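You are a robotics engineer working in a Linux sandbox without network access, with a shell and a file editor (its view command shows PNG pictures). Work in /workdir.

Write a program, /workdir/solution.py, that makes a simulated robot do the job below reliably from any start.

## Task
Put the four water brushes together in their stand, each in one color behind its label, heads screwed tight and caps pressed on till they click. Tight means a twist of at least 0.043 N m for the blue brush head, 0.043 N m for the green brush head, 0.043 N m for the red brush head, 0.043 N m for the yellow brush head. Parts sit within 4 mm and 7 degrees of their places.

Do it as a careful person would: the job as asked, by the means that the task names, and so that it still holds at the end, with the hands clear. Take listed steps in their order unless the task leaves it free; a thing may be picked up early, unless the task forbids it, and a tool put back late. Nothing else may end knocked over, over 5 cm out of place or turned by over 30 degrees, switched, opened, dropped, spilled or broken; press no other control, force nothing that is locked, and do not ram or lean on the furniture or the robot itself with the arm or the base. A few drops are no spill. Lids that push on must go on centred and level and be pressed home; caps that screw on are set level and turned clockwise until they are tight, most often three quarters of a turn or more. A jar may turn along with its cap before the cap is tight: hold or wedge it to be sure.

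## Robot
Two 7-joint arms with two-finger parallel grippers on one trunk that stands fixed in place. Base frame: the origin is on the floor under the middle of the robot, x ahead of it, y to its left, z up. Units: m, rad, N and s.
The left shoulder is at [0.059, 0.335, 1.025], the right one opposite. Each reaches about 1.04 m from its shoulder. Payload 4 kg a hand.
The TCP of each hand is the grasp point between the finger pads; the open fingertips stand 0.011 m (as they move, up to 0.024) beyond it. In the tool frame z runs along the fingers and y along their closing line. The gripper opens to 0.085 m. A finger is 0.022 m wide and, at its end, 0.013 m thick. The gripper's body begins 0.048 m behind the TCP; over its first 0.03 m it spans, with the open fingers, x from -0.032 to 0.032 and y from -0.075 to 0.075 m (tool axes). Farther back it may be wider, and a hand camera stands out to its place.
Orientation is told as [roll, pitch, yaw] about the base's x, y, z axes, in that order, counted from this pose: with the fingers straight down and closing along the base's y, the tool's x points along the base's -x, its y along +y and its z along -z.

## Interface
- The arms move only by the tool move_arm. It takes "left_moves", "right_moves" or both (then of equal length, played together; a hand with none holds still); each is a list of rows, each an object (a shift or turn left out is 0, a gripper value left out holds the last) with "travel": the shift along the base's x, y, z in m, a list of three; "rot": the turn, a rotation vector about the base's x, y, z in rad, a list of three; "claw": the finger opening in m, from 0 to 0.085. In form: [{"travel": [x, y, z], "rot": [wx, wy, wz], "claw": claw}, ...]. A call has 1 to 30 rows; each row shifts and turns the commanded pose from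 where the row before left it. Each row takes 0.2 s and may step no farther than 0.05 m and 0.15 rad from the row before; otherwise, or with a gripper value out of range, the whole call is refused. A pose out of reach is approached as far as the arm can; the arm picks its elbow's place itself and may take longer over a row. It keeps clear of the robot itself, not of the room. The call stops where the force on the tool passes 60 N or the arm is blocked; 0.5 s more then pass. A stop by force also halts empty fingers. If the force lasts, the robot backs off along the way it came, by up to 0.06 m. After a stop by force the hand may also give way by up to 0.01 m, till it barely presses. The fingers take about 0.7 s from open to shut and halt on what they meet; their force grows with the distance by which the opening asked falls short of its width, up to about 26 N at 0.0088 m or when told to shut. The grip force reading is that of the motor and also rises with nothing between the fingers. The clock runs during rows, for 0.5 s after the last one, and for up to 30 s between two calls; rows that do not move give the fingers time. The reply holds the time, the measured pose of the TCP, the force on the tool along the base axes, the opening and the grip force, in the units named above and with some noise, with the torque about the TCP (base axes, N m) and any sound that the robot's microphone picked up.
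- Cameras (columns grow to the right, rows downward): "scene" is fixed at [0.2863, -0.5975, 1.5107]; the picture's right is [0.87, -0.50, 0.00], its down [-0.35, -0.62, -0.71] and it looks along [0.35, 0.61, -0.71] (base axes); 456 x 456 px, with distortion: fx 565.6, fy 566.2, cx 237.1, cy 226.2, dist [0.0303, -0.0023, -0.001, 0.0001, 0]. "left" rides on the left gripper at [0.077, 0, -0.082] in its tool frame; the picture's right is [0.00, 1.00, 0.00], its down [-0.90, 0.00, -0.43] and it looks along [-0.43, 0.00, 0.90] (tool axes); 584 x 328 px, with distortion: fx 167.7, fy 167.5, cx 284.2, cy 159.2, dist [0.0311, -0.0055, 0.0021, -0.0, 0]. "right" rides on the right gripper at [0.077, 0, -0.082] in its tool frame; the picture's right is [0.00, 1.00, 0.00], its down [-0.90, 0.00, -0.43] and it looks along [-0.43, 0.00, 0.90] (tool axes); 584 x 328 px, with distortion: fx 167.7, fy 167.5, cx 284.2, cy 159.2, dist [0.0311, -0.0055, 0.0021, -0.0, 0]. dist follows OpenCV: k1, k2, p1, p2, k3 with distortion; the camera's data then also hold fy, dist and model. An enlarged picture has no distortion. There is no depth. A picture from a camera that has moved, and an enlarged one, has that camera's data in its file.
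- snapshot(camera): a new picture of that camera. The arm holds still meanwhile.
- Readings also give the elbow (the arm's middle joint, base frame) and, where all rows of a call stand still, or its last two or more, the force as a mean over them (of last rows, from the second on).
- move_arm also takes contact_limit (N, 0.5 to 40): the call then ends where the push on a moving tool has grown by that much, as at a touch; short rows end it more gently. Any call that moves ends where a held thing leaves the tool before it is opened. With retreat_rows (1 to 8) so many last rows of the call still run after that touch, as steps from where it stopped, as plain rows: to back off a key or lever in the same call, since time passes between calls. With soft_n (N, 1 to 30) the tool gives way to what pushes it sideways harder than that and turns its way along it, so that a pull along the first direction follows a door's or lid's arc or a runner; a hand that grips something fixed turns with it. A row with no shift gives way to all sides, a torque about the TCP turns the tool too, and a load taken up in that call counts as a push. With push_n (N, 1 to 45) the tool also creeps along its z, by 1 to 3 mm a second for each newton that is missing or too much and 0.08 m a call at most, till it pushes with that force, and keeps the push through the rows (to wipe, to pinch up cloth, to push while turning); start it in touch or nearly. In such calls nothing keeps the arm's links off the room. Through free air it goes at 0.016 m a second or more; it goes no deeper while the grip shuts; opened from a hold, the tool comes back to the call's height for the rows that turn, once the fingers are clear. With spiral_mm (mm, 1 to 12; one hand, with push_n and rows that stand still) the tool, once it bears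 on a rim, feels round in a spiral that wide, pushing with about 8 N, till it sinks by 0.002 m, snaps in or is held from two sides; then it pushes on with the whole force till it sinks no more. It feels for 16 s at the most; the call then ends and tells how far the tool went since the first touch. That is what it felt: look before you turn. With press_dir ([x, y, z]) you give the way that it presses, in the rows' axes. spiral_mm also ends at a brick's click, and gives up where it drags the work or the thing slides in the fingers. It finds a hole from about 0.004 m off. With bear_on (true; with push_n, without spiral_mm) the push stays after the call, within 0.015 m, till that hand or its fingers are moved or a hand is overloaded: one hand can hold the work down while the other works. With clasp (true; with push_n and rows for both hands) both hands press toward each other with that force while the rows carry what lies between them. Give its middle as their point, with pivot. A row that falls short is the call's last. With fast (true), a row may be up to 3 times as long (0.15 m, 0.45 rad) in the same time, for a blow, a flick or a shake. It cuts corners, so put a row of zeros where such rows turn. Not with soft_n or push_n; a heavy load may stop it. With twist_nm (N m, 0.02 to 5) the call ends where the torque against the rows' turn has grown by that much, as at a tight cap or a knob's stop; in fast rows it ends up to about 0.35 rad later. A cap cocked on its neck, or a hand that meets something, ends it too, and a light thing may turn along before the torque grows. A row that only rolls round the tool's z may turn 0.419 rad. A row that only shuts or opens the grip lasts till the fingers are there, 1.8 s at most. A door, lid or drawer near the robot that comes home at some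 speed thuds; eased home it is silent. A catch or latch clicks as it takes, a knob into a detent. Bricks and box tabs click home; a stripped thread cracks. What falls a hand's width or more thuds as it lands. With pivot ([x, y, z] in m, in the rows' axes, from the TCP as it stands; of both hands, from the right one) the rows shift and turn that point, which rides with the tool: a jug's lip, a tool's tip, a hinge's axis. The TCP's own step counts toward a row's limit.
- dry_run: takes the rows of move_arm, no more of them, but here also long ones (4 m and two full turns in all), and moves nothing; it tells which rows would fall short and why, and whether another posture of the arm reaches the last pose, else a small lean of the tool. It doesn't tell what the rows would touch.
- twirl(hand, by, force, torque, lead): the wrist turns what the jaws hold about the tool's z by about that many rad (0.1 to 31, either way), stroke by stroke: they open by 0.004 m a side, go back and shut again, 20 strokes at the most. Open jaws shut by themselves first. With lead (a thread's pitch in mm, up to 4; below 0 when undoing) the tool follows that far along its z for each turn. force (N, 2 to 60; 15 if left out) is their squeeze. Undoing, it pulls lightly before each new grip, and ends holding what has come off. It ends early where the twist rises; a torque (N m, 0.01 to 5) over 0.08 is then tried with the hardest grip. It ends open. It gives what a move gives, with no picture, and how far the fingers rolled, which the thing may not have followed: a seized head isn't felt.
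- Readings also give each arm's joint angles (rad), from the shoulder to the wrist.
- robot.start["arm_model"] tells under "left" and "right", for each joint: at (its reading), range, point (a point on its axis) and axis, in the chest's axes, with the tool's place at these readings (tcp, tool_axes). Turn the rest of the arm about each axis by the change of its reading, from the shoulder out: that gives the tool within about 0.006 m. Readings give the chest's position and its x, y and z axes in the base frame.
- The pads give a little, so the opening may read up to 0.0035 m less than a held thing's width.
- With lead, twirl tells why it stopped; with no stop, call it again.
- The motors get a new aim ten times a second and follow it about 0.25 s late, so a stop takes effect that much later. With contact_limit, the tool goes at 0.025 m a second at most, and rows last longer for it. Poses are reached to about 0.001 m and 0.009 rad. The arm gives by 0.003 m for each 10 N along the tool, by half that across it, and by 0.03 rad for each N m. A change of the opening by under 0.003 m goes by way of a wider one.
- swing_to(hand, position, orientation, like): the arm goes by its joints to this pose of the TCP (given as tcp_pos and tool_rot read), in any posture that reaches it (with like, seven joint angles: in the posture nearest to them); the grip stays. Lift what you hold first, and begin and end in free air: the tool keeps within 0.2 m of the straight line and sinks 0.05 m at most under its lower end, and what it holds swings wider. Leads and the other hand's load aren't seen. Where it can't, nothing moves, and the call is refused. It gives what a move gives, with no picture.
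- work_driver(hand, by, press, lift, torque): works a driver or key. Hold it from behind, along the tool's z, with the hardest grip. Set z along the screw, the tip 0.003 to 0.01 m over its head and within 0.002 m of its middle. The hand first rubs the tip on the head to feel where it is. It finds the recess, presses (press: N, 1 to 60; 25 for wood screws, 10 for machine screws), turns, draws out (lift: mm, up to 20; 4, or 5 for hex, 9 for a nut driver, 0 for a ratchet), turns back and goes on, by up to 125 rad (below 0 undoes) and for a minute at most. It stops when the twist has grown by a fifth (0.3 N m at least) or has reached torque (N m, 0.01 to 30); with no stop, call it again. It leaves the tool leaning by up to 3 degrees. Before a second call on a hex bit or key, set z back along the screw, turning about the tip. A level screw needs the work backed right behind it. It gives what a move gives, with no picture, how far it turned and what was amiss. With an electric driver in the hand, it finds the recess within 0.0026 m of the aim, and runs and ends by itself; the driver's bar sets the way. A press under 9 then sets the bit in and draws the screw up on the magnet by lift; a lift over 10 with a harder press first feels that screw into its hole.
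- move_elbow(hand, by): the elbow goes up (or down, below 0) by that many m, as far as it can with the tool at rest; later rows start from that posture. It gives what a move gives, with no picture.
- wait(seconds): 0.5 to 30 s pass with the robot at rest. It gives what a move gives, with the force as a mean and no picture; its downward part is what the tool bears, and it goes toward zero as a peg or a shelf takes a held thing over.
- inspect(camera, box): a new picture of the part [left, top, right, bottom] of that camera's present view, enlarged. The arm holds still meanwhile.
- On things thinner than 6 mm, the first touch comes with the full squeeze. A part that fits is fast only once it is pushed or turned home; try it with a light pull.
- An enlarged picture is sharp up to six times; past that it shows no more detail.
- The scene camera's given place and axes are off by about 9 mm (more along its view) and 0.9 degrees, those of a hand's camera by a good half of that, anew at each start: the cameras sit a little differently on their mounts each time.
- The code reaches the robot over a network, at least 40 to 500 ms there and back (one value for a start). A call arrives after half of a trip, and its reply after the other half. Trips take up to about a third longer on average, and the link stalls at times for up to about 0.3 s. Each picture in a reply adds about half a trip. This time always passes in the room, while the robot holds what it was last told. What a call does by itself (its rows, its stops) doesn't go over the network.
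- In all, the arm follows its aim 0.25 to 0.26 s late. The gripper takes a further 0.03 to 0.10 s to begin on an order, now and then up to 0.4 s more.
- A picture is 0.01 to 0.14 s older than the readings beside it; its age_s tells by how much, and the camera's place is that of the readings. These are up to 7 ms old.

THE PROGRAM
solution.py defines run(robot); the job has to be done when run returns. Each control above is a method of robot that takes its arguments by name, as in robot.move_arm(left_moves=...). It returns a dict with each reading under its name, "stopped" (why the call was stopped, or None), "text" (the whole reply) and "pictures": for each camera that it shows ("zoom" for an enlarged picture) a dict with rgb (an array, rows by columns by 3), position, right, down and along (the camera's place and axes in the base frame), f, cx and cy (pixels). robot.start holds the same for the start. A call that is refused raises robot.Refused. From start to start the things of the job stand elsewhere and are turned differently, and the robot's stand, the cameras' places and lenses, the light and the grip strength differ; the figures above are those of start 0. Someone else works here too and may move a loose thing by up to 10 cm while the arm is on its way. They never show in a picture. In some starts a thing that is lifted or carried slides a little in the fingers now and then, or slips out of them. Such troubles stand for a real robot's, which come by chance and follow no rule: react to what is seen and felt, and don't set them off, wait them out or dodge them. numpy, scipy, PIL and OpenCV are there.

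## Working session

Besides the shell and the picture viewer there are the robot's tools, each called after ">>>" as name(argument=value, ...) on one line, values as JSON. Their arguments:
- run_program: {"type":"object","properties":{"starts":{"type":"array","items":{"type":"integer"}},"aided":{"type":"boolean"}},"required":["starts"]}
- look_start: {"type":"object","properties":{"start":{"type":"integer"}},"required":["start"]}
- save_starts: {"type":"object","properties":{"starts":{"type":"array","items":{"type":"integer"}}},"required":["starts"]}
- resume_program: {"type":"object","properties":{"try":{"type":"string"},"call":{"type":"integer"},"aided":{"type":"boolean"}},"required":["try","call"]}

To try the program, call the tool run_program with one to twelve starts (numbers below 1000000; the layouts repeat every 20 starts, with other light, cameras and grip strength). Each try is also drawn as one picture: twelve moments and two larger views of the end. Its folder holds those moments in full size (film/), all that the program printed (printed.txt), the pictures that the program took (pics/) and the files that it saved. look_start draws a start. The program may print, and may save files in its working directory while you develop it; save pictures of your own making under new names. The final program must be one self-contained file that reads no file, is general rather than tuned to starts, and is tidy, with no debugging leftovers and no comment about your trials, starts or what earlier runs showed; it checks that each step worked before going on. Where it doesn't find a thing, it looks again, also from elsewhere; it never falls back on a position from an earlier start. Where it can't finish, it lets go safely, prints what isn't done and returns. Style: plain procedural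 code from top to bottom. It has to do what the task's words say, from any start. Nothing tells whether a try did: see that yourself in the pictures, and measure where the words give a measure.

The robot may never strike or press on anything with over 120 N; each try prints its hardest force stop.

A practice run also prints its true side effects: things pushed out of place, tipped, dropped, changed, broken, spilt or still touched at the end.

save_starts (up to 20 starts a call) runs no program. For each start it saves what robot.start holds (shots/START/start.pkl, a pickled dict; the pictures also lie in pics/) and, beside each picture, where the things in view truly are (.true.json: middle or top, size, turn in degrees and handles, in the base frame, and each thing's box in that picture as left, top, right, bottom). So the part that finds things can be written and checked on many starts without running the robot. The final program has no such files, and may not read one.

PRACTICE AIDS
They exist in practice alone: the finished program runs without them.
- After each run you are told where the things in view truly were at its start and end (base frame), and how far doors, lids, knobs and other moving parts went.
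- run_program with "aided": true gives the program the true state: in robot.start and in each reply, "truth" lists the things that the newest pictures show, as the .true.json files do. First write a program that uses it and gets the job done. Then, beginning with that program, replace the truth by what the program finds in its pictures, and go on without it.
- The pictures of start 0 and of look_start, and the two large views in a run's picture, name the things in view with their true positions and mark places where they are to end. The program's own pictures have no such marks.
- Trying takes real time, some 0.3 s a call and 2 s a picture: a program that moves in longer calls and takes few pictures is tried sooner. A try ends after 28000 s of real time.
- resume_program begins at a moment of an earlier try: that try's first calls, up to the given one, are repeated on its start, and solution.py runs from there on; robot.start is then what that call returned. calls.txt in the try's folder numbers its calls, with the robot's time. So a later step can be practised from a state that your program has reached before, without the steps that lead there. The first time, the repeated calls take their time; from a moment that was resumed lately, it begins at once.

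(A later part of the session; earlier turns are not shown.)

```bash
cd /workdir; ls; ls runs; cat xlib.py; cat cal.py
```

```text
cal.py
e.py
mont.py
pics
runs
shots
solution.py
start0
v
xlib.py
002_start1
003_start4
004_start4
005_start4
006_start4
007_start4
008_start4
009_start4
010_start4
import numpy as np, cv2, pickle
from scipy.spatial.transform import Rotation as Rot
np.set_printoptions(precision=4,suppress=True,linewidth=200)
R0=np.diag([-1.,1,-1])
G={}
def init(robot):
    G['robot']=robot; G['r']=robot.start; G['pics']={}; G['T']={}; upd(robot.start)
def upd(r):
    if 'left_tcp_pos' in r: G['r']=r
    for t in r.get('truth',[]) or []: G['T'][t['name']]=t
    return r
def pose(h):
    r=G['r']; return np.array(r[h+'_tcp_pos']), Rot.from_euler('xyz',r[h+'_tool_rot']).as_matrix()@R0
def rz(a): return Rot.from_euler('z',a,degrees=True).as_matrix()
def ry(a): return Rot.from_euler('y',a,degrees=True).as_matrix()
def ori(yaw,tilt): return rz(yaw)@ry(-tilt)@R0
def brief(r,h):
    extra=[l for l in r["text"].split("\n") if not l.startswith(("left_","right_","chest","time","stopped in")) and 'joints allow' not in l]
    return f"t={r.get('time')} {h} p={r.get(h+'_tcp_pos')} r={r.get(h+'_tool_rot')} F={r.get(h+'_wrist_force')} M={r.get(h+'_wrist_torque')} w={r.get(h+'_width')} g={r.get(h+'_finger_force')} stop={(r['stopped'] or '')[:110]} {extra}"
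def mv(h,rows,tag='',quiet=False,**kw):
    r=upd(G['robot'].move_arm(**{h+'_moves':rows},**kw))
    if not quiet: print(tag,brief(r,h))
    return r
def rows_to(p0,Q,p,R,step=.045,turn=.14):
    d=np.array(p)-p0; w=Rot.from_matrix(R@Q.T).as_rotvec()
    n=int(max(1,np.ceil(np.linalg.norm(d)/step),np.ceil(np.linalg.norm(w)/turn)))
    return [{'travel':(d/n).tolist(),'rot':(w/n).tolist()} for _ in range(n)]
def go(h,p,R=None,claw=None,step=.045,tag='go',quiet=False,**kw):
    p0,Q=pose(h)
    if R is None: R=Q
    rows=rows_to(p0,Q,p,R,step)
    if claw is not None: rows[0]['claw']=claw
    for i in range(0,len(rows),30): r=mv(h,rows[i:i+30],tag,quiet,**kw)
    return r
def err(h,p,R):
    p0,Q=pose(h); return 1000*(p0-p), 1000*Rot.from_matrix(Q@R.T).as_rotvec()
def fine(h,p,R,n=3):
    for k in range(n):
        e,w=err(h,p,R)
        if np.linalg.norm(e)<.25 and np.linalg.norm(w)<5: break
        go(h,p,R,quiet=True)
    print('  fine',k,*err(h,p,R))
def shot(name,cam,box=None):
    r=upd(G['robot'].snapshot(camera=cam) if box is None else G['robot'].inspect(camera=cam,box=[int(round(b)) for b in box]))
    v=list(r['pictures'].values())[0]
    cv2.imwrite(name+'.png',v['rgb'][:,:,::-1])
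    v=dict(v); v['cam']=cam; v['poses']={h:pose(h) for h in('left','right')}; v['truth']=dict(G['T']); G['pics'][name]=v
    pickle.dump(v,open(name+'.pkl','wb'))
    return v
def zoom(name,h,P,half=.03):
    p,R=pose(h); c=p+R@np.array([.077,0,-.082]); C=R@np.array([[0,1,0],[-.9024,0,-.431],[-.431,0,.9024]]).T
    q=C.T@(np.array(P)-c); u=284+168*q[0]/q[2]; v=159+168*q[1]/q[2]; hh=max(28,168*half/q[2]); hw=hh*584/328
    u=np.clip(u,hw,584-hw); v=np.clip(v,hh,328-hh)
    return shot(name,h,[u-hw,v-hh,u+hw,v+hh])
def tr(n): return np.array(G['T'][n]['centre'])
YT={'left':[0.,0.],'right':[0.,0.]}
def go2(h,p,yaw,tilt,claw=None,tag='go2',step=.04,**kw):
    p0,Q=pose(h); y0,t0=YT[h]; p=np.array(p)
    n=int(max(1,np.ceil(np.linalg.norm(p-p0)/step),np.ceil(np.radians(np.hypot(yaw-y0,tilt-t0))/.125)))
    rows=[]
    for k in range(1,n+1):
        R=ori(y0+(yaw-y0)*k/n,t0+(tilt-t0)*k/n)
        rows.append({'travel':((p-p0)/n).tolist(),'rot':Rot.from_matrix(R@Q.T).as_rotvec().tolist()}); Q=R
    if claw is not None: rows[0]['claw']=claw
    for i in range(0,len(rows),30): r=mv(h,rows[i:i+30],tag,**kw)
    YT[h]=[yaw,tilt]; print('     err',*err(h,p,R),r[h+'_joint angles'])
    return r
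def claw(h,w,tag='claw'): return mv(h,[{'claw':w}],tag)
def show(*names):
    for n in names:
        t=G['T'][n]; print('   TRUE',n,t['centre'],t['yaw'],t['tilt'],t['foot_top_z'],{k:v for k,v in t.items() if k not in('name','centre','yaw','tilt','foot_top_z','size','box')})
def szoom(name,P,half=.06):
    v=G['robot'].start['pictures']['scene'] if 'scene' in G['robot'].start['pictures'] else None
    d=np.array(P)-v['position']; z=d@v['along']; u=v['cx']+v['f']*(d@v['right'])/z; w=v['cy']+v['f']*(d@v['down'])/z; r=max(38,v['f']*half/z)
    return shot(name,'scene',[u-r,w-r,u+r,w+r])
HOLE={'yellow':np.array([.5805,-.0777,.802]),'red':np.array([.5765,-.0178,.802]),'green':np.array([.5726,.0422,.802]),'blue':np.array([.5687,.1022,.802])}
UP=np.array([0,0,1.])
def meanM(h,n=6):
    M=[]; F=[]
    for k in range(n):
        r=upd(G['robot'].wait(seconds=.5)); M.append(r[h+'_wrist_torque']); F.append(r[h+'_mean force'])
    return np.mean(M,0),np.mean(F,0)
def settle(h,p,R,tol=.5,n=6):
    for k in range(n):
        e,w=err(h,p,R)
        if np.linalg.norm(e)<tol: break
        g=.7 if np.linalg.norm(e)>1.5 else .45
        mv(h,[{'travel':(-g*e/1000).tolist(),'rot':(-(.6 if np.linalg.norm(w)>9 else 0)*w/1000).tolist()}],quiet=True)
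    print('   settle',k,*err(h,p,R))
import numpy as np, cv2, pickle, sys, time
from scipy.spatial.transform import Rotation as Rot
from scipy.optimize import least_squares
np.set_printoptions(precision=4,suppress=True,linewidth=200)
def axes(v):
    A=np.array([v['right'],v['down'],v['along']],float).T
    U,_,Vt=np.linalg.svd(A); return U@Vt
def campose(v,x):
    A=axes(v); return np.array(v['position'])+A@x[:3], A@Rot.from_rotvec(x[3:6]).as_matrix()
def project(v,x,P):
    c,A=campose(v,x); q=(P-c)@A; z=np.maximum(q[...,2],1e-3); a=q[...,0]/z; b=q[...,1]/z
    if 'dist' in v:
        k1,k2,p1,p2,k3=v['dist']; r2=np.minimum(a*a+b*b,5); g=1+r2*(k1+r2*(k2+r2*k3))
        a,b=a*g+2*p1*a*b+p2*(r2+2*a*a), b*g+p1*(r2+2*b*b)+2*p2*a*b
    return np.stack([v['cx']+v['f']*a, v['cy']+v.get('fy',v['f'])*b],-1)
def ortho(v,x,z,lo,shape,res=.001):
    X,Y=np.meshgrid(lo[0]+res*np.arange(shape[0]),lo[1]+res*np.arange(shape[1]),indexing='ij')
    P=np.stack([X,Y,np.full_like(X,z)],-1); uv=project(v,x,P).astype(np.float32)
    return cv2.remap(v['rgb'],uv[...,0],uv[...,1],cv2.INTER_CUBIC),uv,P
def calibrate(views,log=True):
    x=np.array([0,0,0,0,0,0,.76]); lo=np.mean([v['position'][:2] for v in views],0)-.3
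    for rad in (18,5,3):
        O=[]
        for v in views:
            im,uv,P=ortho(v,x,x[6],lo,(600,600)); c,A=campose(v,x)
            ok=(uv[...,0]>3)&(uv[...,0]<580)&(uv[...,1]>3)&(uv[...,1]<324)&(uv[...,1]<170+.9*np.maximum(0,abs(uv[...,0]-290)-110))&(np.linalg.norm(P-c,axis=-1)<1.7*(c[2]-x[6]))
            g=cv2.GaussianBlur(np.log(im[...,1].astype(np.float32)+10),(0,0),.8)
            O.append((g,cv2.erode(ok.astype(np.uint8),np.ones((23,23),np.uint8)),c,A))
        M=[]
        for i in range(len(views)):
          for j in range(i):
            m=O[i][1]&O[j][1]; m[:32]=m[-32:]=0; m[:,:32]=m[:,-32:]=0
            pts=cv2.goodFeaturesToTrack(O[i][0],120,.02,9,mask=m,blockSize=9)
            if pts is None: continue
            for b,a in pts[:,0].astype(int):
                s=cv2.matchTemplate(O[j][0][a-11-rad:a+12+rad,b-11-rad:b+12+rad],O[i][0][a-11:a+12,b-11:b+12],cv2.TM_CCOEFF_NORMED)
                p,q=np.unravel_index(s.argmax(),s.shape)
                if s[p,q]<.85 or min(p,q)==0 or max(p,q)==2*rad: continue
                w=s[p-1:p+2,q-1:q+2].astype(float)
                H=np.array([[w[0,1]+w[2,1]-2*w[1,1],(w[0,0]+w[2,2]-w[0,2]-w[2,0])/4],[0,w[1,0]+w[1,2]-2*w[1,1]]]); H[1,0]=H[0,1]
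                if np.linalg.eigvalsh(H)[1]>-.01: continue
                d=-np.linalg.solve(H,[(w[2,1]-w[0,1])/2,(w[1,2]-w[1,0])/2])
                Pi=np.r_[lo+.001*np.array([a,b]),x[6]]; Pj=Pi+.001*np.r_[np.array([p,q])-rad+d,0]
                M.append([i,j,*((Pi-O[i][2])@O[i][3]),*((Pj-O[j][2])@O[j][3])])
        M=np.array(M); I=M[:,0].astype(int); J=M[:,1].astype(int)
        def hit(x,I,d):
            cs,As=map(np.array,zip(*[campose(v,x) for v in views])); r=np.einsum('nij,nj->ni',As[I],d); c=cs[I]
            return (c+r*((x[6]-c[:,2])/r[:,2])[:,None])[:,:2], c[:,2]-x[6]
        def f(x):
            (a,ha),(b,hb)=hit(x,I,M[:,2:5]),hit(x,J,M[:,5:8])
            return 1000*((a-b)*(.22/np.sqrt((ha**2+hb**2)/2))[:,None]).ravel()
        for sc in ((3,1,.4) if rad>10 else (.4,.2)):
            sol=least_squares(f,x,loss='cauchy',f_scale=sc,x_scale=.001); x=sol.x
        e=np.linalg.norm(f(x).reshape(-1,2),axis=1)
        if log: print(rad,len(M),(e<.6).sum(),np.median(e),1000*x, 'sd',1000*.2*np.sqrt(np.diag(np.linalg.inv(sol.jac.T@sol.jac))))
    if log:
        r=f(x).reshape(-1,2)
        for i in range(len(views)):
            print([ (int(((I==i)&(J==j)&(e<1)).sum()),np.round(np.median(r[(I==i)&(J==j)&(e<1)],0),2).tolist()) for j in range(i) if ((I==i)&(J==j)&(e<1)).any()])
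    return x
if __name__=='__main__':
  st=pickle.load(open('shots/4/start.pkl','rb'))
  for h in ('left','right'):
    V=[pickle.load(open(f'runs/003_start4/cal_{h}_{k}.pkl','rb')) for k in range(6)]+[st['pictures'][h]]
    t=time.time(); x=calibrate(V); print(time.time()-t)
    for sub in ([0,1,2,4,6],[0,2,4,5,6],[0,1,4,5,6]): print(sub,1000*calibrate([V[k] for k in sub],False))
    np.save(f'v/x_{h}.npy',x)
    ims=[ortho(v,x,.802,(.567-.08,.012-.15),(320,600),.0005)[0] for v in V]
    cv2.imwrite(f'v/o_{h}.png',np.vstack([np.hstack(ims[:3]),np.hstack(ims[3:6])])[...,::-1])
```

```bash
cd /workdir; cat e.py; cat mont.py; ls shots/0 shots/0/pics; cat shots/0/pics/000_right.true.json | head -c 3000
```

```text
def run(robot):
    init(robot)
    YT['left']=[90,0]; YT['right']=[-90,-10]; h='right'
    shot('s0','right')
    col='blue'; N=np.array([.5655,.1035,.862])
    go2('left',[.55,.24,.95],270,0,claw=.085)
    go2('left',[.565,.20,.90],270,45)
    Hd=tr(col+' brush head'); Hd[2]=.768
    R=ori(-10,22); gl=np.array([.002,0,.014]); p=Hd+.0145*UP-R@gl
    go2(h,p+.09*UP,-10,22,claw=.032)
    go2(h,p+.005*UP,-10,22,step=.02); settle(h,p,R)
    claw(h,0)
    p0,Q=pose(h); bl=Q.T@(Hd-p0); print('bl',bl)
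    go2(h,p+.14*UP,-10,22); show(col+' brush head')
    R=ori(85,22)
    go2(h,N+.04*UP-R@bl,85,22)
    def bottom(): p0,Q=pose(h); return 1000*(p0+Q@bl-N)
    for off in ([.004,0],[0,.003],[-.0022,0],[0,-.0015],[.001,0]):
        q=N+[*off,0]
        go2(h,q+.004*UP-R@bl,85,22); settle(h,q+.002*UP-R@bl,R)
        print('OFF',off,bottom())
        r=mv(h,[{},{}],'push',push_n=4,press_dir=[0,0,-1]); print('   bottom',bottom())
        r=mv(h,[{},{},{}],'push',push_n=4,press_dir=[0,0,-1]); print('   bottom',bottom())
        zoom(f'off{off[0]}_{off[1]}','left',N,.025); show(col+' brush head',col+' brush barrel')
    C=N.copy()
    for k in range(13):
        p0,Q=pose(h); piv=Q@bl
        r=mv(h,[{'rot':[0,0,-.148],'travel':[0,0,-.00005]}]*13,'turn',pivot=piv.tolist(),twist_nm=.09,**({'push_n':2.5,'press_dir':[0,0,-1]} if k<7 else {}))
        print('   bottom',bottom())
        zoom(f'st{k}','left',N,.025); show(col+' brush head',col+' brush barrel','water brush stand')
        if r['stopped']:
            print(meanM(h)); 
            if k>8: break
        p0,Q=pose(h); C[2]=(p0+Q@bl)[2]
        mv(h,[{'claw':.026}]+[{'rot':[0,0,.148]}]*13,'back',pivot=(Q@bl).tolist()); print('   bottom',bottom())
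        settle(h,C-R@bl,R,tol=.8)
        claw(h,0)
import cv2,sys,numpy as np
out=sys.argv[1]; cols=int(sys.argv[2]); sc=float(sys.argv[3]); fs=sys.argv[4:]
ims=[cv2.resize(cv2.imread(f),None,fx=sc,fy=sc,interpolation=cv2.INTER_CUBIC if sc>1 else cv2.INTER_AREA) for f in fs]
H=max(i.shape[0] for i in ims); W=max(i.shape[1] for i in ims)
rows=(len(ims)+cols-1)//cols
M=np.zeros((H*rows,W*cols,3),np.uint8)
for k,(i,f) in enumerate(zip(ims,fs)):
    i=i.copy(); cv2.putText(i,'/'.join(f.split('/')[-3:])[-40:],(3,12),0,.4,(255,255,255),1)
    M[k//cols*H:k//cols*H+i.shape[0],k%cols*W:k%cols*W+i.shape[1]]=i
cv2.imwrite(out,M)
shots/0:
pics
start.pkl

shots/0/pics:
000_left.json
000_left.png
000_left.true.json
000_right.json
000_right.png
000_right.true.json
000_scene.json
000_scene.png
000_scene.true.json
{"time_s": 0.0, "things": [{"name": "water brush stand", "centre": [0.628, 0.061, 0.781], "size": [0.25, 0.1, 0.042], "yaw": 107.0, "tilt": 0, "foot_top_z": [0.76, 0.802], "box": [312, 154, 412, 213]}, {"name": "blue brush barrel", "centre": [0.649, 0.319, 0.782], "size": [0.018, 0.013, 0.09], "yaw": -3.0, "tilt": 90, "foot_top_z": [0.776, 0.789], "box": [434, 186, 471, 194]}, {"name": "green brush barrel", "centre": [0.541, 0.324, 0.782], "size": [0.018, 0.013, 0.09], "yaw": -3.0, "tilt": 90, "foot_top_z": [0.776, 0.789], "box": [452, 150, 492, 159]}, {"name": "red brush barrel", "centre": [0.708, 0.426, 0.782], "size": [0.018, 0.013, 0.09], "yaw": -3.0, "tilt": 90, "foot_top_z": [0.776, 0.789], "box": [465, 202, 500, 210]}, {"name": "yellow brush barrel", "centre": [0.6, 0.431, 0.782], "size": [0.018, 0.013, 0.09], "yaw": -3.0, "tilt": 90, "foot_top_z": [0.776, 0.789], "box": [483, 171, 523, 179]}, {"name": "blue brush head", "centre": [0.578, -0.22, 0.792], "size": [0.016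, 0.016, 0.048], "yaw": -90.0, "tilt": 0, "foot_top_z": [0.768, 0.816], "box": [257, 165, 263, 175]}, {"name": "blue brush cap", "centre": [0.663, -0.324, 0.789], "size": [0.014, 0.014, 0.042], "yaw": 8.0, "tilt": 0, "foot_top_z": [0.768, 0.81], "box": [223, 190, 230, 203]}, {"name": "green brush head", "centre": [0.578, -0.34, 0.793], "size": [0.016, 0.016, 0.051], "yaw": -90.0, "tilt": 0, "foot_top_z": [0.768, 0.819], "box": [211, 166, 221, 177]}, {"name": "green brush cap", "centre": [0.668, -0.22, 0.789], "size": [0.014, 0.014, 0.042], "yaw": -90.0, "tilt": 0, "foot_top_z": [0.768, 0.81], "box": [259, 192, 265, 204]}, {"name": "red brush head", "centre": [0.578, -0.16, 0.795], "size": [0.016, 0.016, 0.054], "yaw": -90.0, "tilt": 0, "foot_top_z": [0.768, 0.822], "box": [279, 165, 285, 176]}, {"name": "red brush cap", "centre": [0.668, -0.28, 0.789], "size": [0.014, 0.014, 0.042], "yaw": -90.0, "tilt": 0, "foot_top_z": [0.768, 0.81], "box": [238, 192, 245, 204]}, {"name": "yellow brush head", "centre": [0.584, -0.296, 0.794], "size": [0.016, 0.016, 0.053], "yaw": -77.0, "tilt": 0, "foot_top_z": [0.768, 0.821], "box": [228, 167, 236, 180]}, {"name": "yellow brush cap", "centre": [0.668, -0.16, 0.789], "size": [0.014, 0.014, 0.042], "yaw": -90.0, "tilt": 0, "foot_top_z": [0.768, 0.81], "box": [280, 191, 285, 204]}, {"name": "brush barrel board", "centre": [0.624, 0.369, 0.768], "size": [0.28, 0.235, 0.016], "yaw": -93.0, "tilt": 0, "foot_top_z": [0.76, 0.776], "box": [403, 138, 548, 213]}, {"name": "brush head board", "centre": [0.628, -0.25, 0.771], "size": [0.28, 0.235, 0.022], "yaw": -90.0, "tilt": 0, "foot_top_z": [0.76, 0.782], "box": [194, 143, 301, 213]}, {"name": "water brush leaflet", "centre": [0.872, 0.05, 0.895], "size": [0.42, 0.193, 0.265], "yaw": -90.0, "tilt":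 0, "foot_top_z": [0.762, 1.027], "box": [283, 218, 449, 332]}]}
```

```bash
cd /workdir; python mont.py v/a.png 4 0.75 $(for i in 0 1 2 3 4 5 6 7; do echo shots/$i/pics/000_left.png shots/$i/pics/000_right.png; done); python - <<'E'
import json,pickle,numpy as np
for i in range(20):
    T={}
    for c in ('scene','left','right'):
        for t in json.load(open(f'shots/{i}/pics/000_{c}.true.json'))['things']: T[t['name']]=t
    s=pickle.load(open(f'shots/{i}/start.pkl','rb'))
    f=lambda n:(T[n]['centre'][:2],T[n]['yaw']) if n in T else None
    print(i,f('water brush stand'),f('brush barrel board'),f('brush head board'),f('water brush leaflet'),s['left_tcp_pos'],s['right_tcp_pos'],s['chest position'] if 'chest position' in s else [k for k in s if 'chest' in k])
E
```

```text
0 ([0.628, 0.061], 107.0) ([0.624, 0.369], -93.0) ([0.628, -0.25], -90.0) ([0.872, 0.05], -90.0) [0.5068, 0.1967, 1.0325] [0.4343, -0.1511, 1.1056] [-0.0001, -0.0003, 1.0248]
1 ([0.625, -0.061], -95.0) ([0.578, 0.232], -93.0) ([0.572, -0.362], -90.0) ([0.822, -0.05], -90.0) [0.451, 0.0902, 1.0286] [0.4491, -0.3061, 1.0788] [-0.0, -0.0, 1.0247]
2 ([0.556, 0.04], -93.0) ([0.576, 0.35], -89.0) ([0.579, -0.26], -90.0) None [0.4404, 0.1324, 1.0493] [0.4995, -0.2154, 1.0262] [0.0001, -0.0002, 1.025]
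3 ([0.555, 0.009], -83.0) ([0.528, 0.3], -90.0) ([0.525, -0.291], -96.0) ([0.772, 0.0], -90.0) [0.5203, 0.1562, 1.031] [0.4628, -0.285, 1.0466] [-0.0001, -0.0001, 1.025]
4 ([0.567, 0.012], -86.0) ([0.578, 0.3], -90.0) ([0.578, -0.3], -90.0) ([0.822, 0.0], -90.0) [0.4445, 0.118, 1.0766] [0.4913, -0.2323, 1.0194] [0.0001, -0.0001, 1.0247]
5 ([0.691, -0.005], -79.0) ([0.672, 0.291], -91.0) ([0.678, -0.3], -90.0) None [0.4506, 0.0922, 1.0537] [0.4918, -0.2314, 1.0323] [0.0, -0.0, 1.0248]
6 ([0.581, -0.06], -91.0) ([0.52, 0.242], -93.0) ([0.529, -0.351], -87.0) ([0.772, -0.05], -90.0) [0.4546, 0.0692, 1.0824] [0.4643, -0.2827, 1.0618] [0.0, 0.0, 1.0248]
7 ([0.466, -0.039], -94.0) ([0.459, 0.246], -89.0) ([0.478, -0.365], -93.0) ([0.722, -0.05], -90.0) [0.3754, 0.0256, 1.0419] [0.412, -0.3546, 1.087] [0.0, -0.0001, 1.0247]
8 ([0.674, 0.001], -92.0) ([0.68, 0.314], -92.0) ([0.678, -0.3], -90.0) None [0.4391, 0.1369, 1.0483] [0.5176, -0.3545, 1.0132] [0.0, 0.0001, 1.0247]
9 ([0.534, 0.044], -76.0) ([0.518, 0.348], -95.0) ([0.528, -0.25], -90.0) None [0.4191, 0.1892, 1.0963] [0.4943, -0.2261, 1.061] [0.0, 0.0001, 1.0247]
10 ([0.594, -0.013], -88.0) ([0.574, 0.293], -87.0) ([0.578, -0.3], -90.0) ([0.822, 0.0], -90.0) [0.5124, 0.1807, 1.031] [0.4404, -0.3181, 1.1207] [0.0002, 0.0001, 1.0247]
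11 ([0.683, -0.002], -103.0) ([0.661, 0.306], -90.0) ([0.678, -0.3], -90.0) None [0.5124, 0.1801, 1.0436] [0.4478, -0.3082, 1.1172] [0.0, 0.0001, 1.0247]
12 ([0.56, -0.045], -98.0) ([0.576, 0.264], -93.0) ([0.571, -0.345], -89.0) ([0.822, -0.05], -90.0) [0.5387, 0.0711, 1.0636] [0.467, -0.2781, 1.049] [0.0001, 0.0002, 1.0249]
13 ([0.567, 0.002], -89.0) None ([0.527, -0.329], -92.0) None [0.4465, 0.1105, 1.0918] [0.5277, -0.3389, 1.017] [-0.0001, 0.0002, 1.0246]
14 ([0.564, 0.009], -91.0) ([0.582, 0.322], -91.0) ([0.579, -0.29], -91.0) None [0.4311, 0.1592, 1.0599] [0.3992, -0.2291, 1.1064] [-0.0, -0.0001, 1.0249]
15 ([0.659, -0.004], -90.0) ([0.628, 0.317], -94.0) ([0.622, -0.296], -89.0) None [0.4437, 0.1201, 1.1197] [0.4149, -0.199, 1.0963] [0.0001, -0.0001, 1.0248]
16 ([0.612, -0.057], -87.0) ([0.572, 0.26], -90.0) ([0.578, -0.35], -90.0) ([0.822, -0.05], -90.0) [0.4549, 0.0656, 1.07] [0.4486, -0.3066, 1.1169] [0.0002, -0.0, 1.0248]
17 ([0.597, 0.098], -76.0) ([0.581, 0.408], -93.0) ([0.578, -0.2], -90.0) ([0.822, 0.1], -90.0) [0.5046, 0.2015, 1.0262] [0.4419, -0.1272, 1.0653] [-0.0, 0.0, 1.0248]
18 ([0.559, -0.001], 111.0) ([0.574, 0.302], -91.0) ([0.578, -0.3], -90.0) None [0.4448, 0.116, 1.0847] [0.4419, -0.3163, 1.0787] [-0.0001, 0.0001, 1.0248]
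19 ([0.513, -0.017], -92.0) None ([0.471, -0.326], -84.0) None [0.4511, 0.0894, 1.0687] [0.5308, -0.4279, 1.062] [0.0001, 0.0, 1.0247]
```

View /workdir/v/a.png

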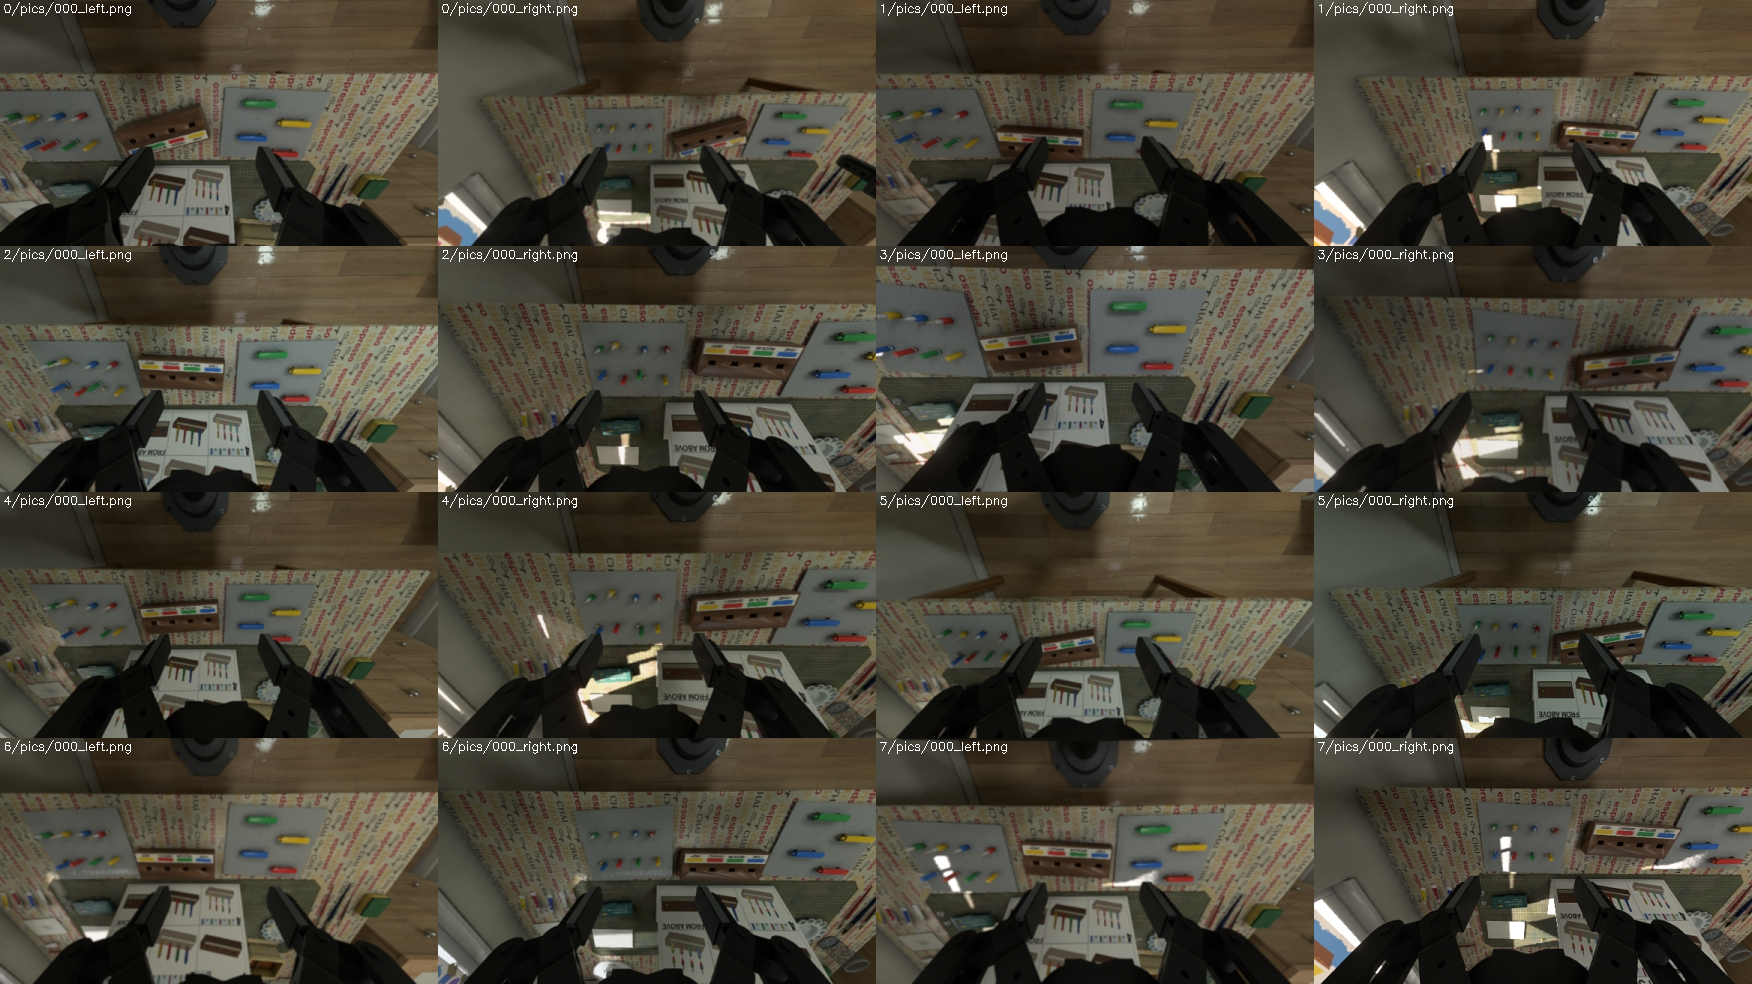

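```bash
cd /workdir; for d in runs/00[3-9]* runs/010*; do echo $d $(ls $d/*.png | xargs -n1 basename); done
```

```text
runs/003_start4 cal_left_0.png cal_left_1.png cal_left_2.png cal_left_3.png cal_left_4.png cal_left_5.png cal_right_0.png cal_right_1.png cal_right_2.png cal_right_3.png cal_right_4.png cal_right_5.png film.png
runs/004_start4 blue_a.png blue_b.png blue_c.png blue_d.png blue_e.png blue_f.png blue_g.png blue_h.png blue_i.png film.png green_a.png green_b.png green_c.png green_d.png green_e.png green_f.png green_g.png green_h.png green_i.png
runs/005_start4 cap0.png film.png head0.png head1.png head2.png head3.png head3r.png head4.png head5_0.png head5_1.png head5_2.png head5_3.png head5_4.png head5_5.png head5_6.png head5_7.png neck.png s0.png
runs/006_start4 film.png tw_0.png tw_1.png tw_2.png tw_3.png
runs/007_start4 film.png x.png
runs/008_start4 c0.png c1.png c2.png c2r.png c3_0.png c3_10.png c3_12.png c3_14.png c3_2.png c3_4.png c3_6.png c3_8.png c4.png c5.png film.png
runs/009_start4 film.png
runs/010_start4 film.png s0.png
```

```bash
cd /workdir; python mont.py v/a.png 3 1 runs/004_start4/blue_{a,b,c,d,e,f}.png runs/005_start4/{head0,head1,head2,head3,head3r,neck}.png runs/008_start4/{c0,c1,c2}.png
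```

```text
(no output)
```

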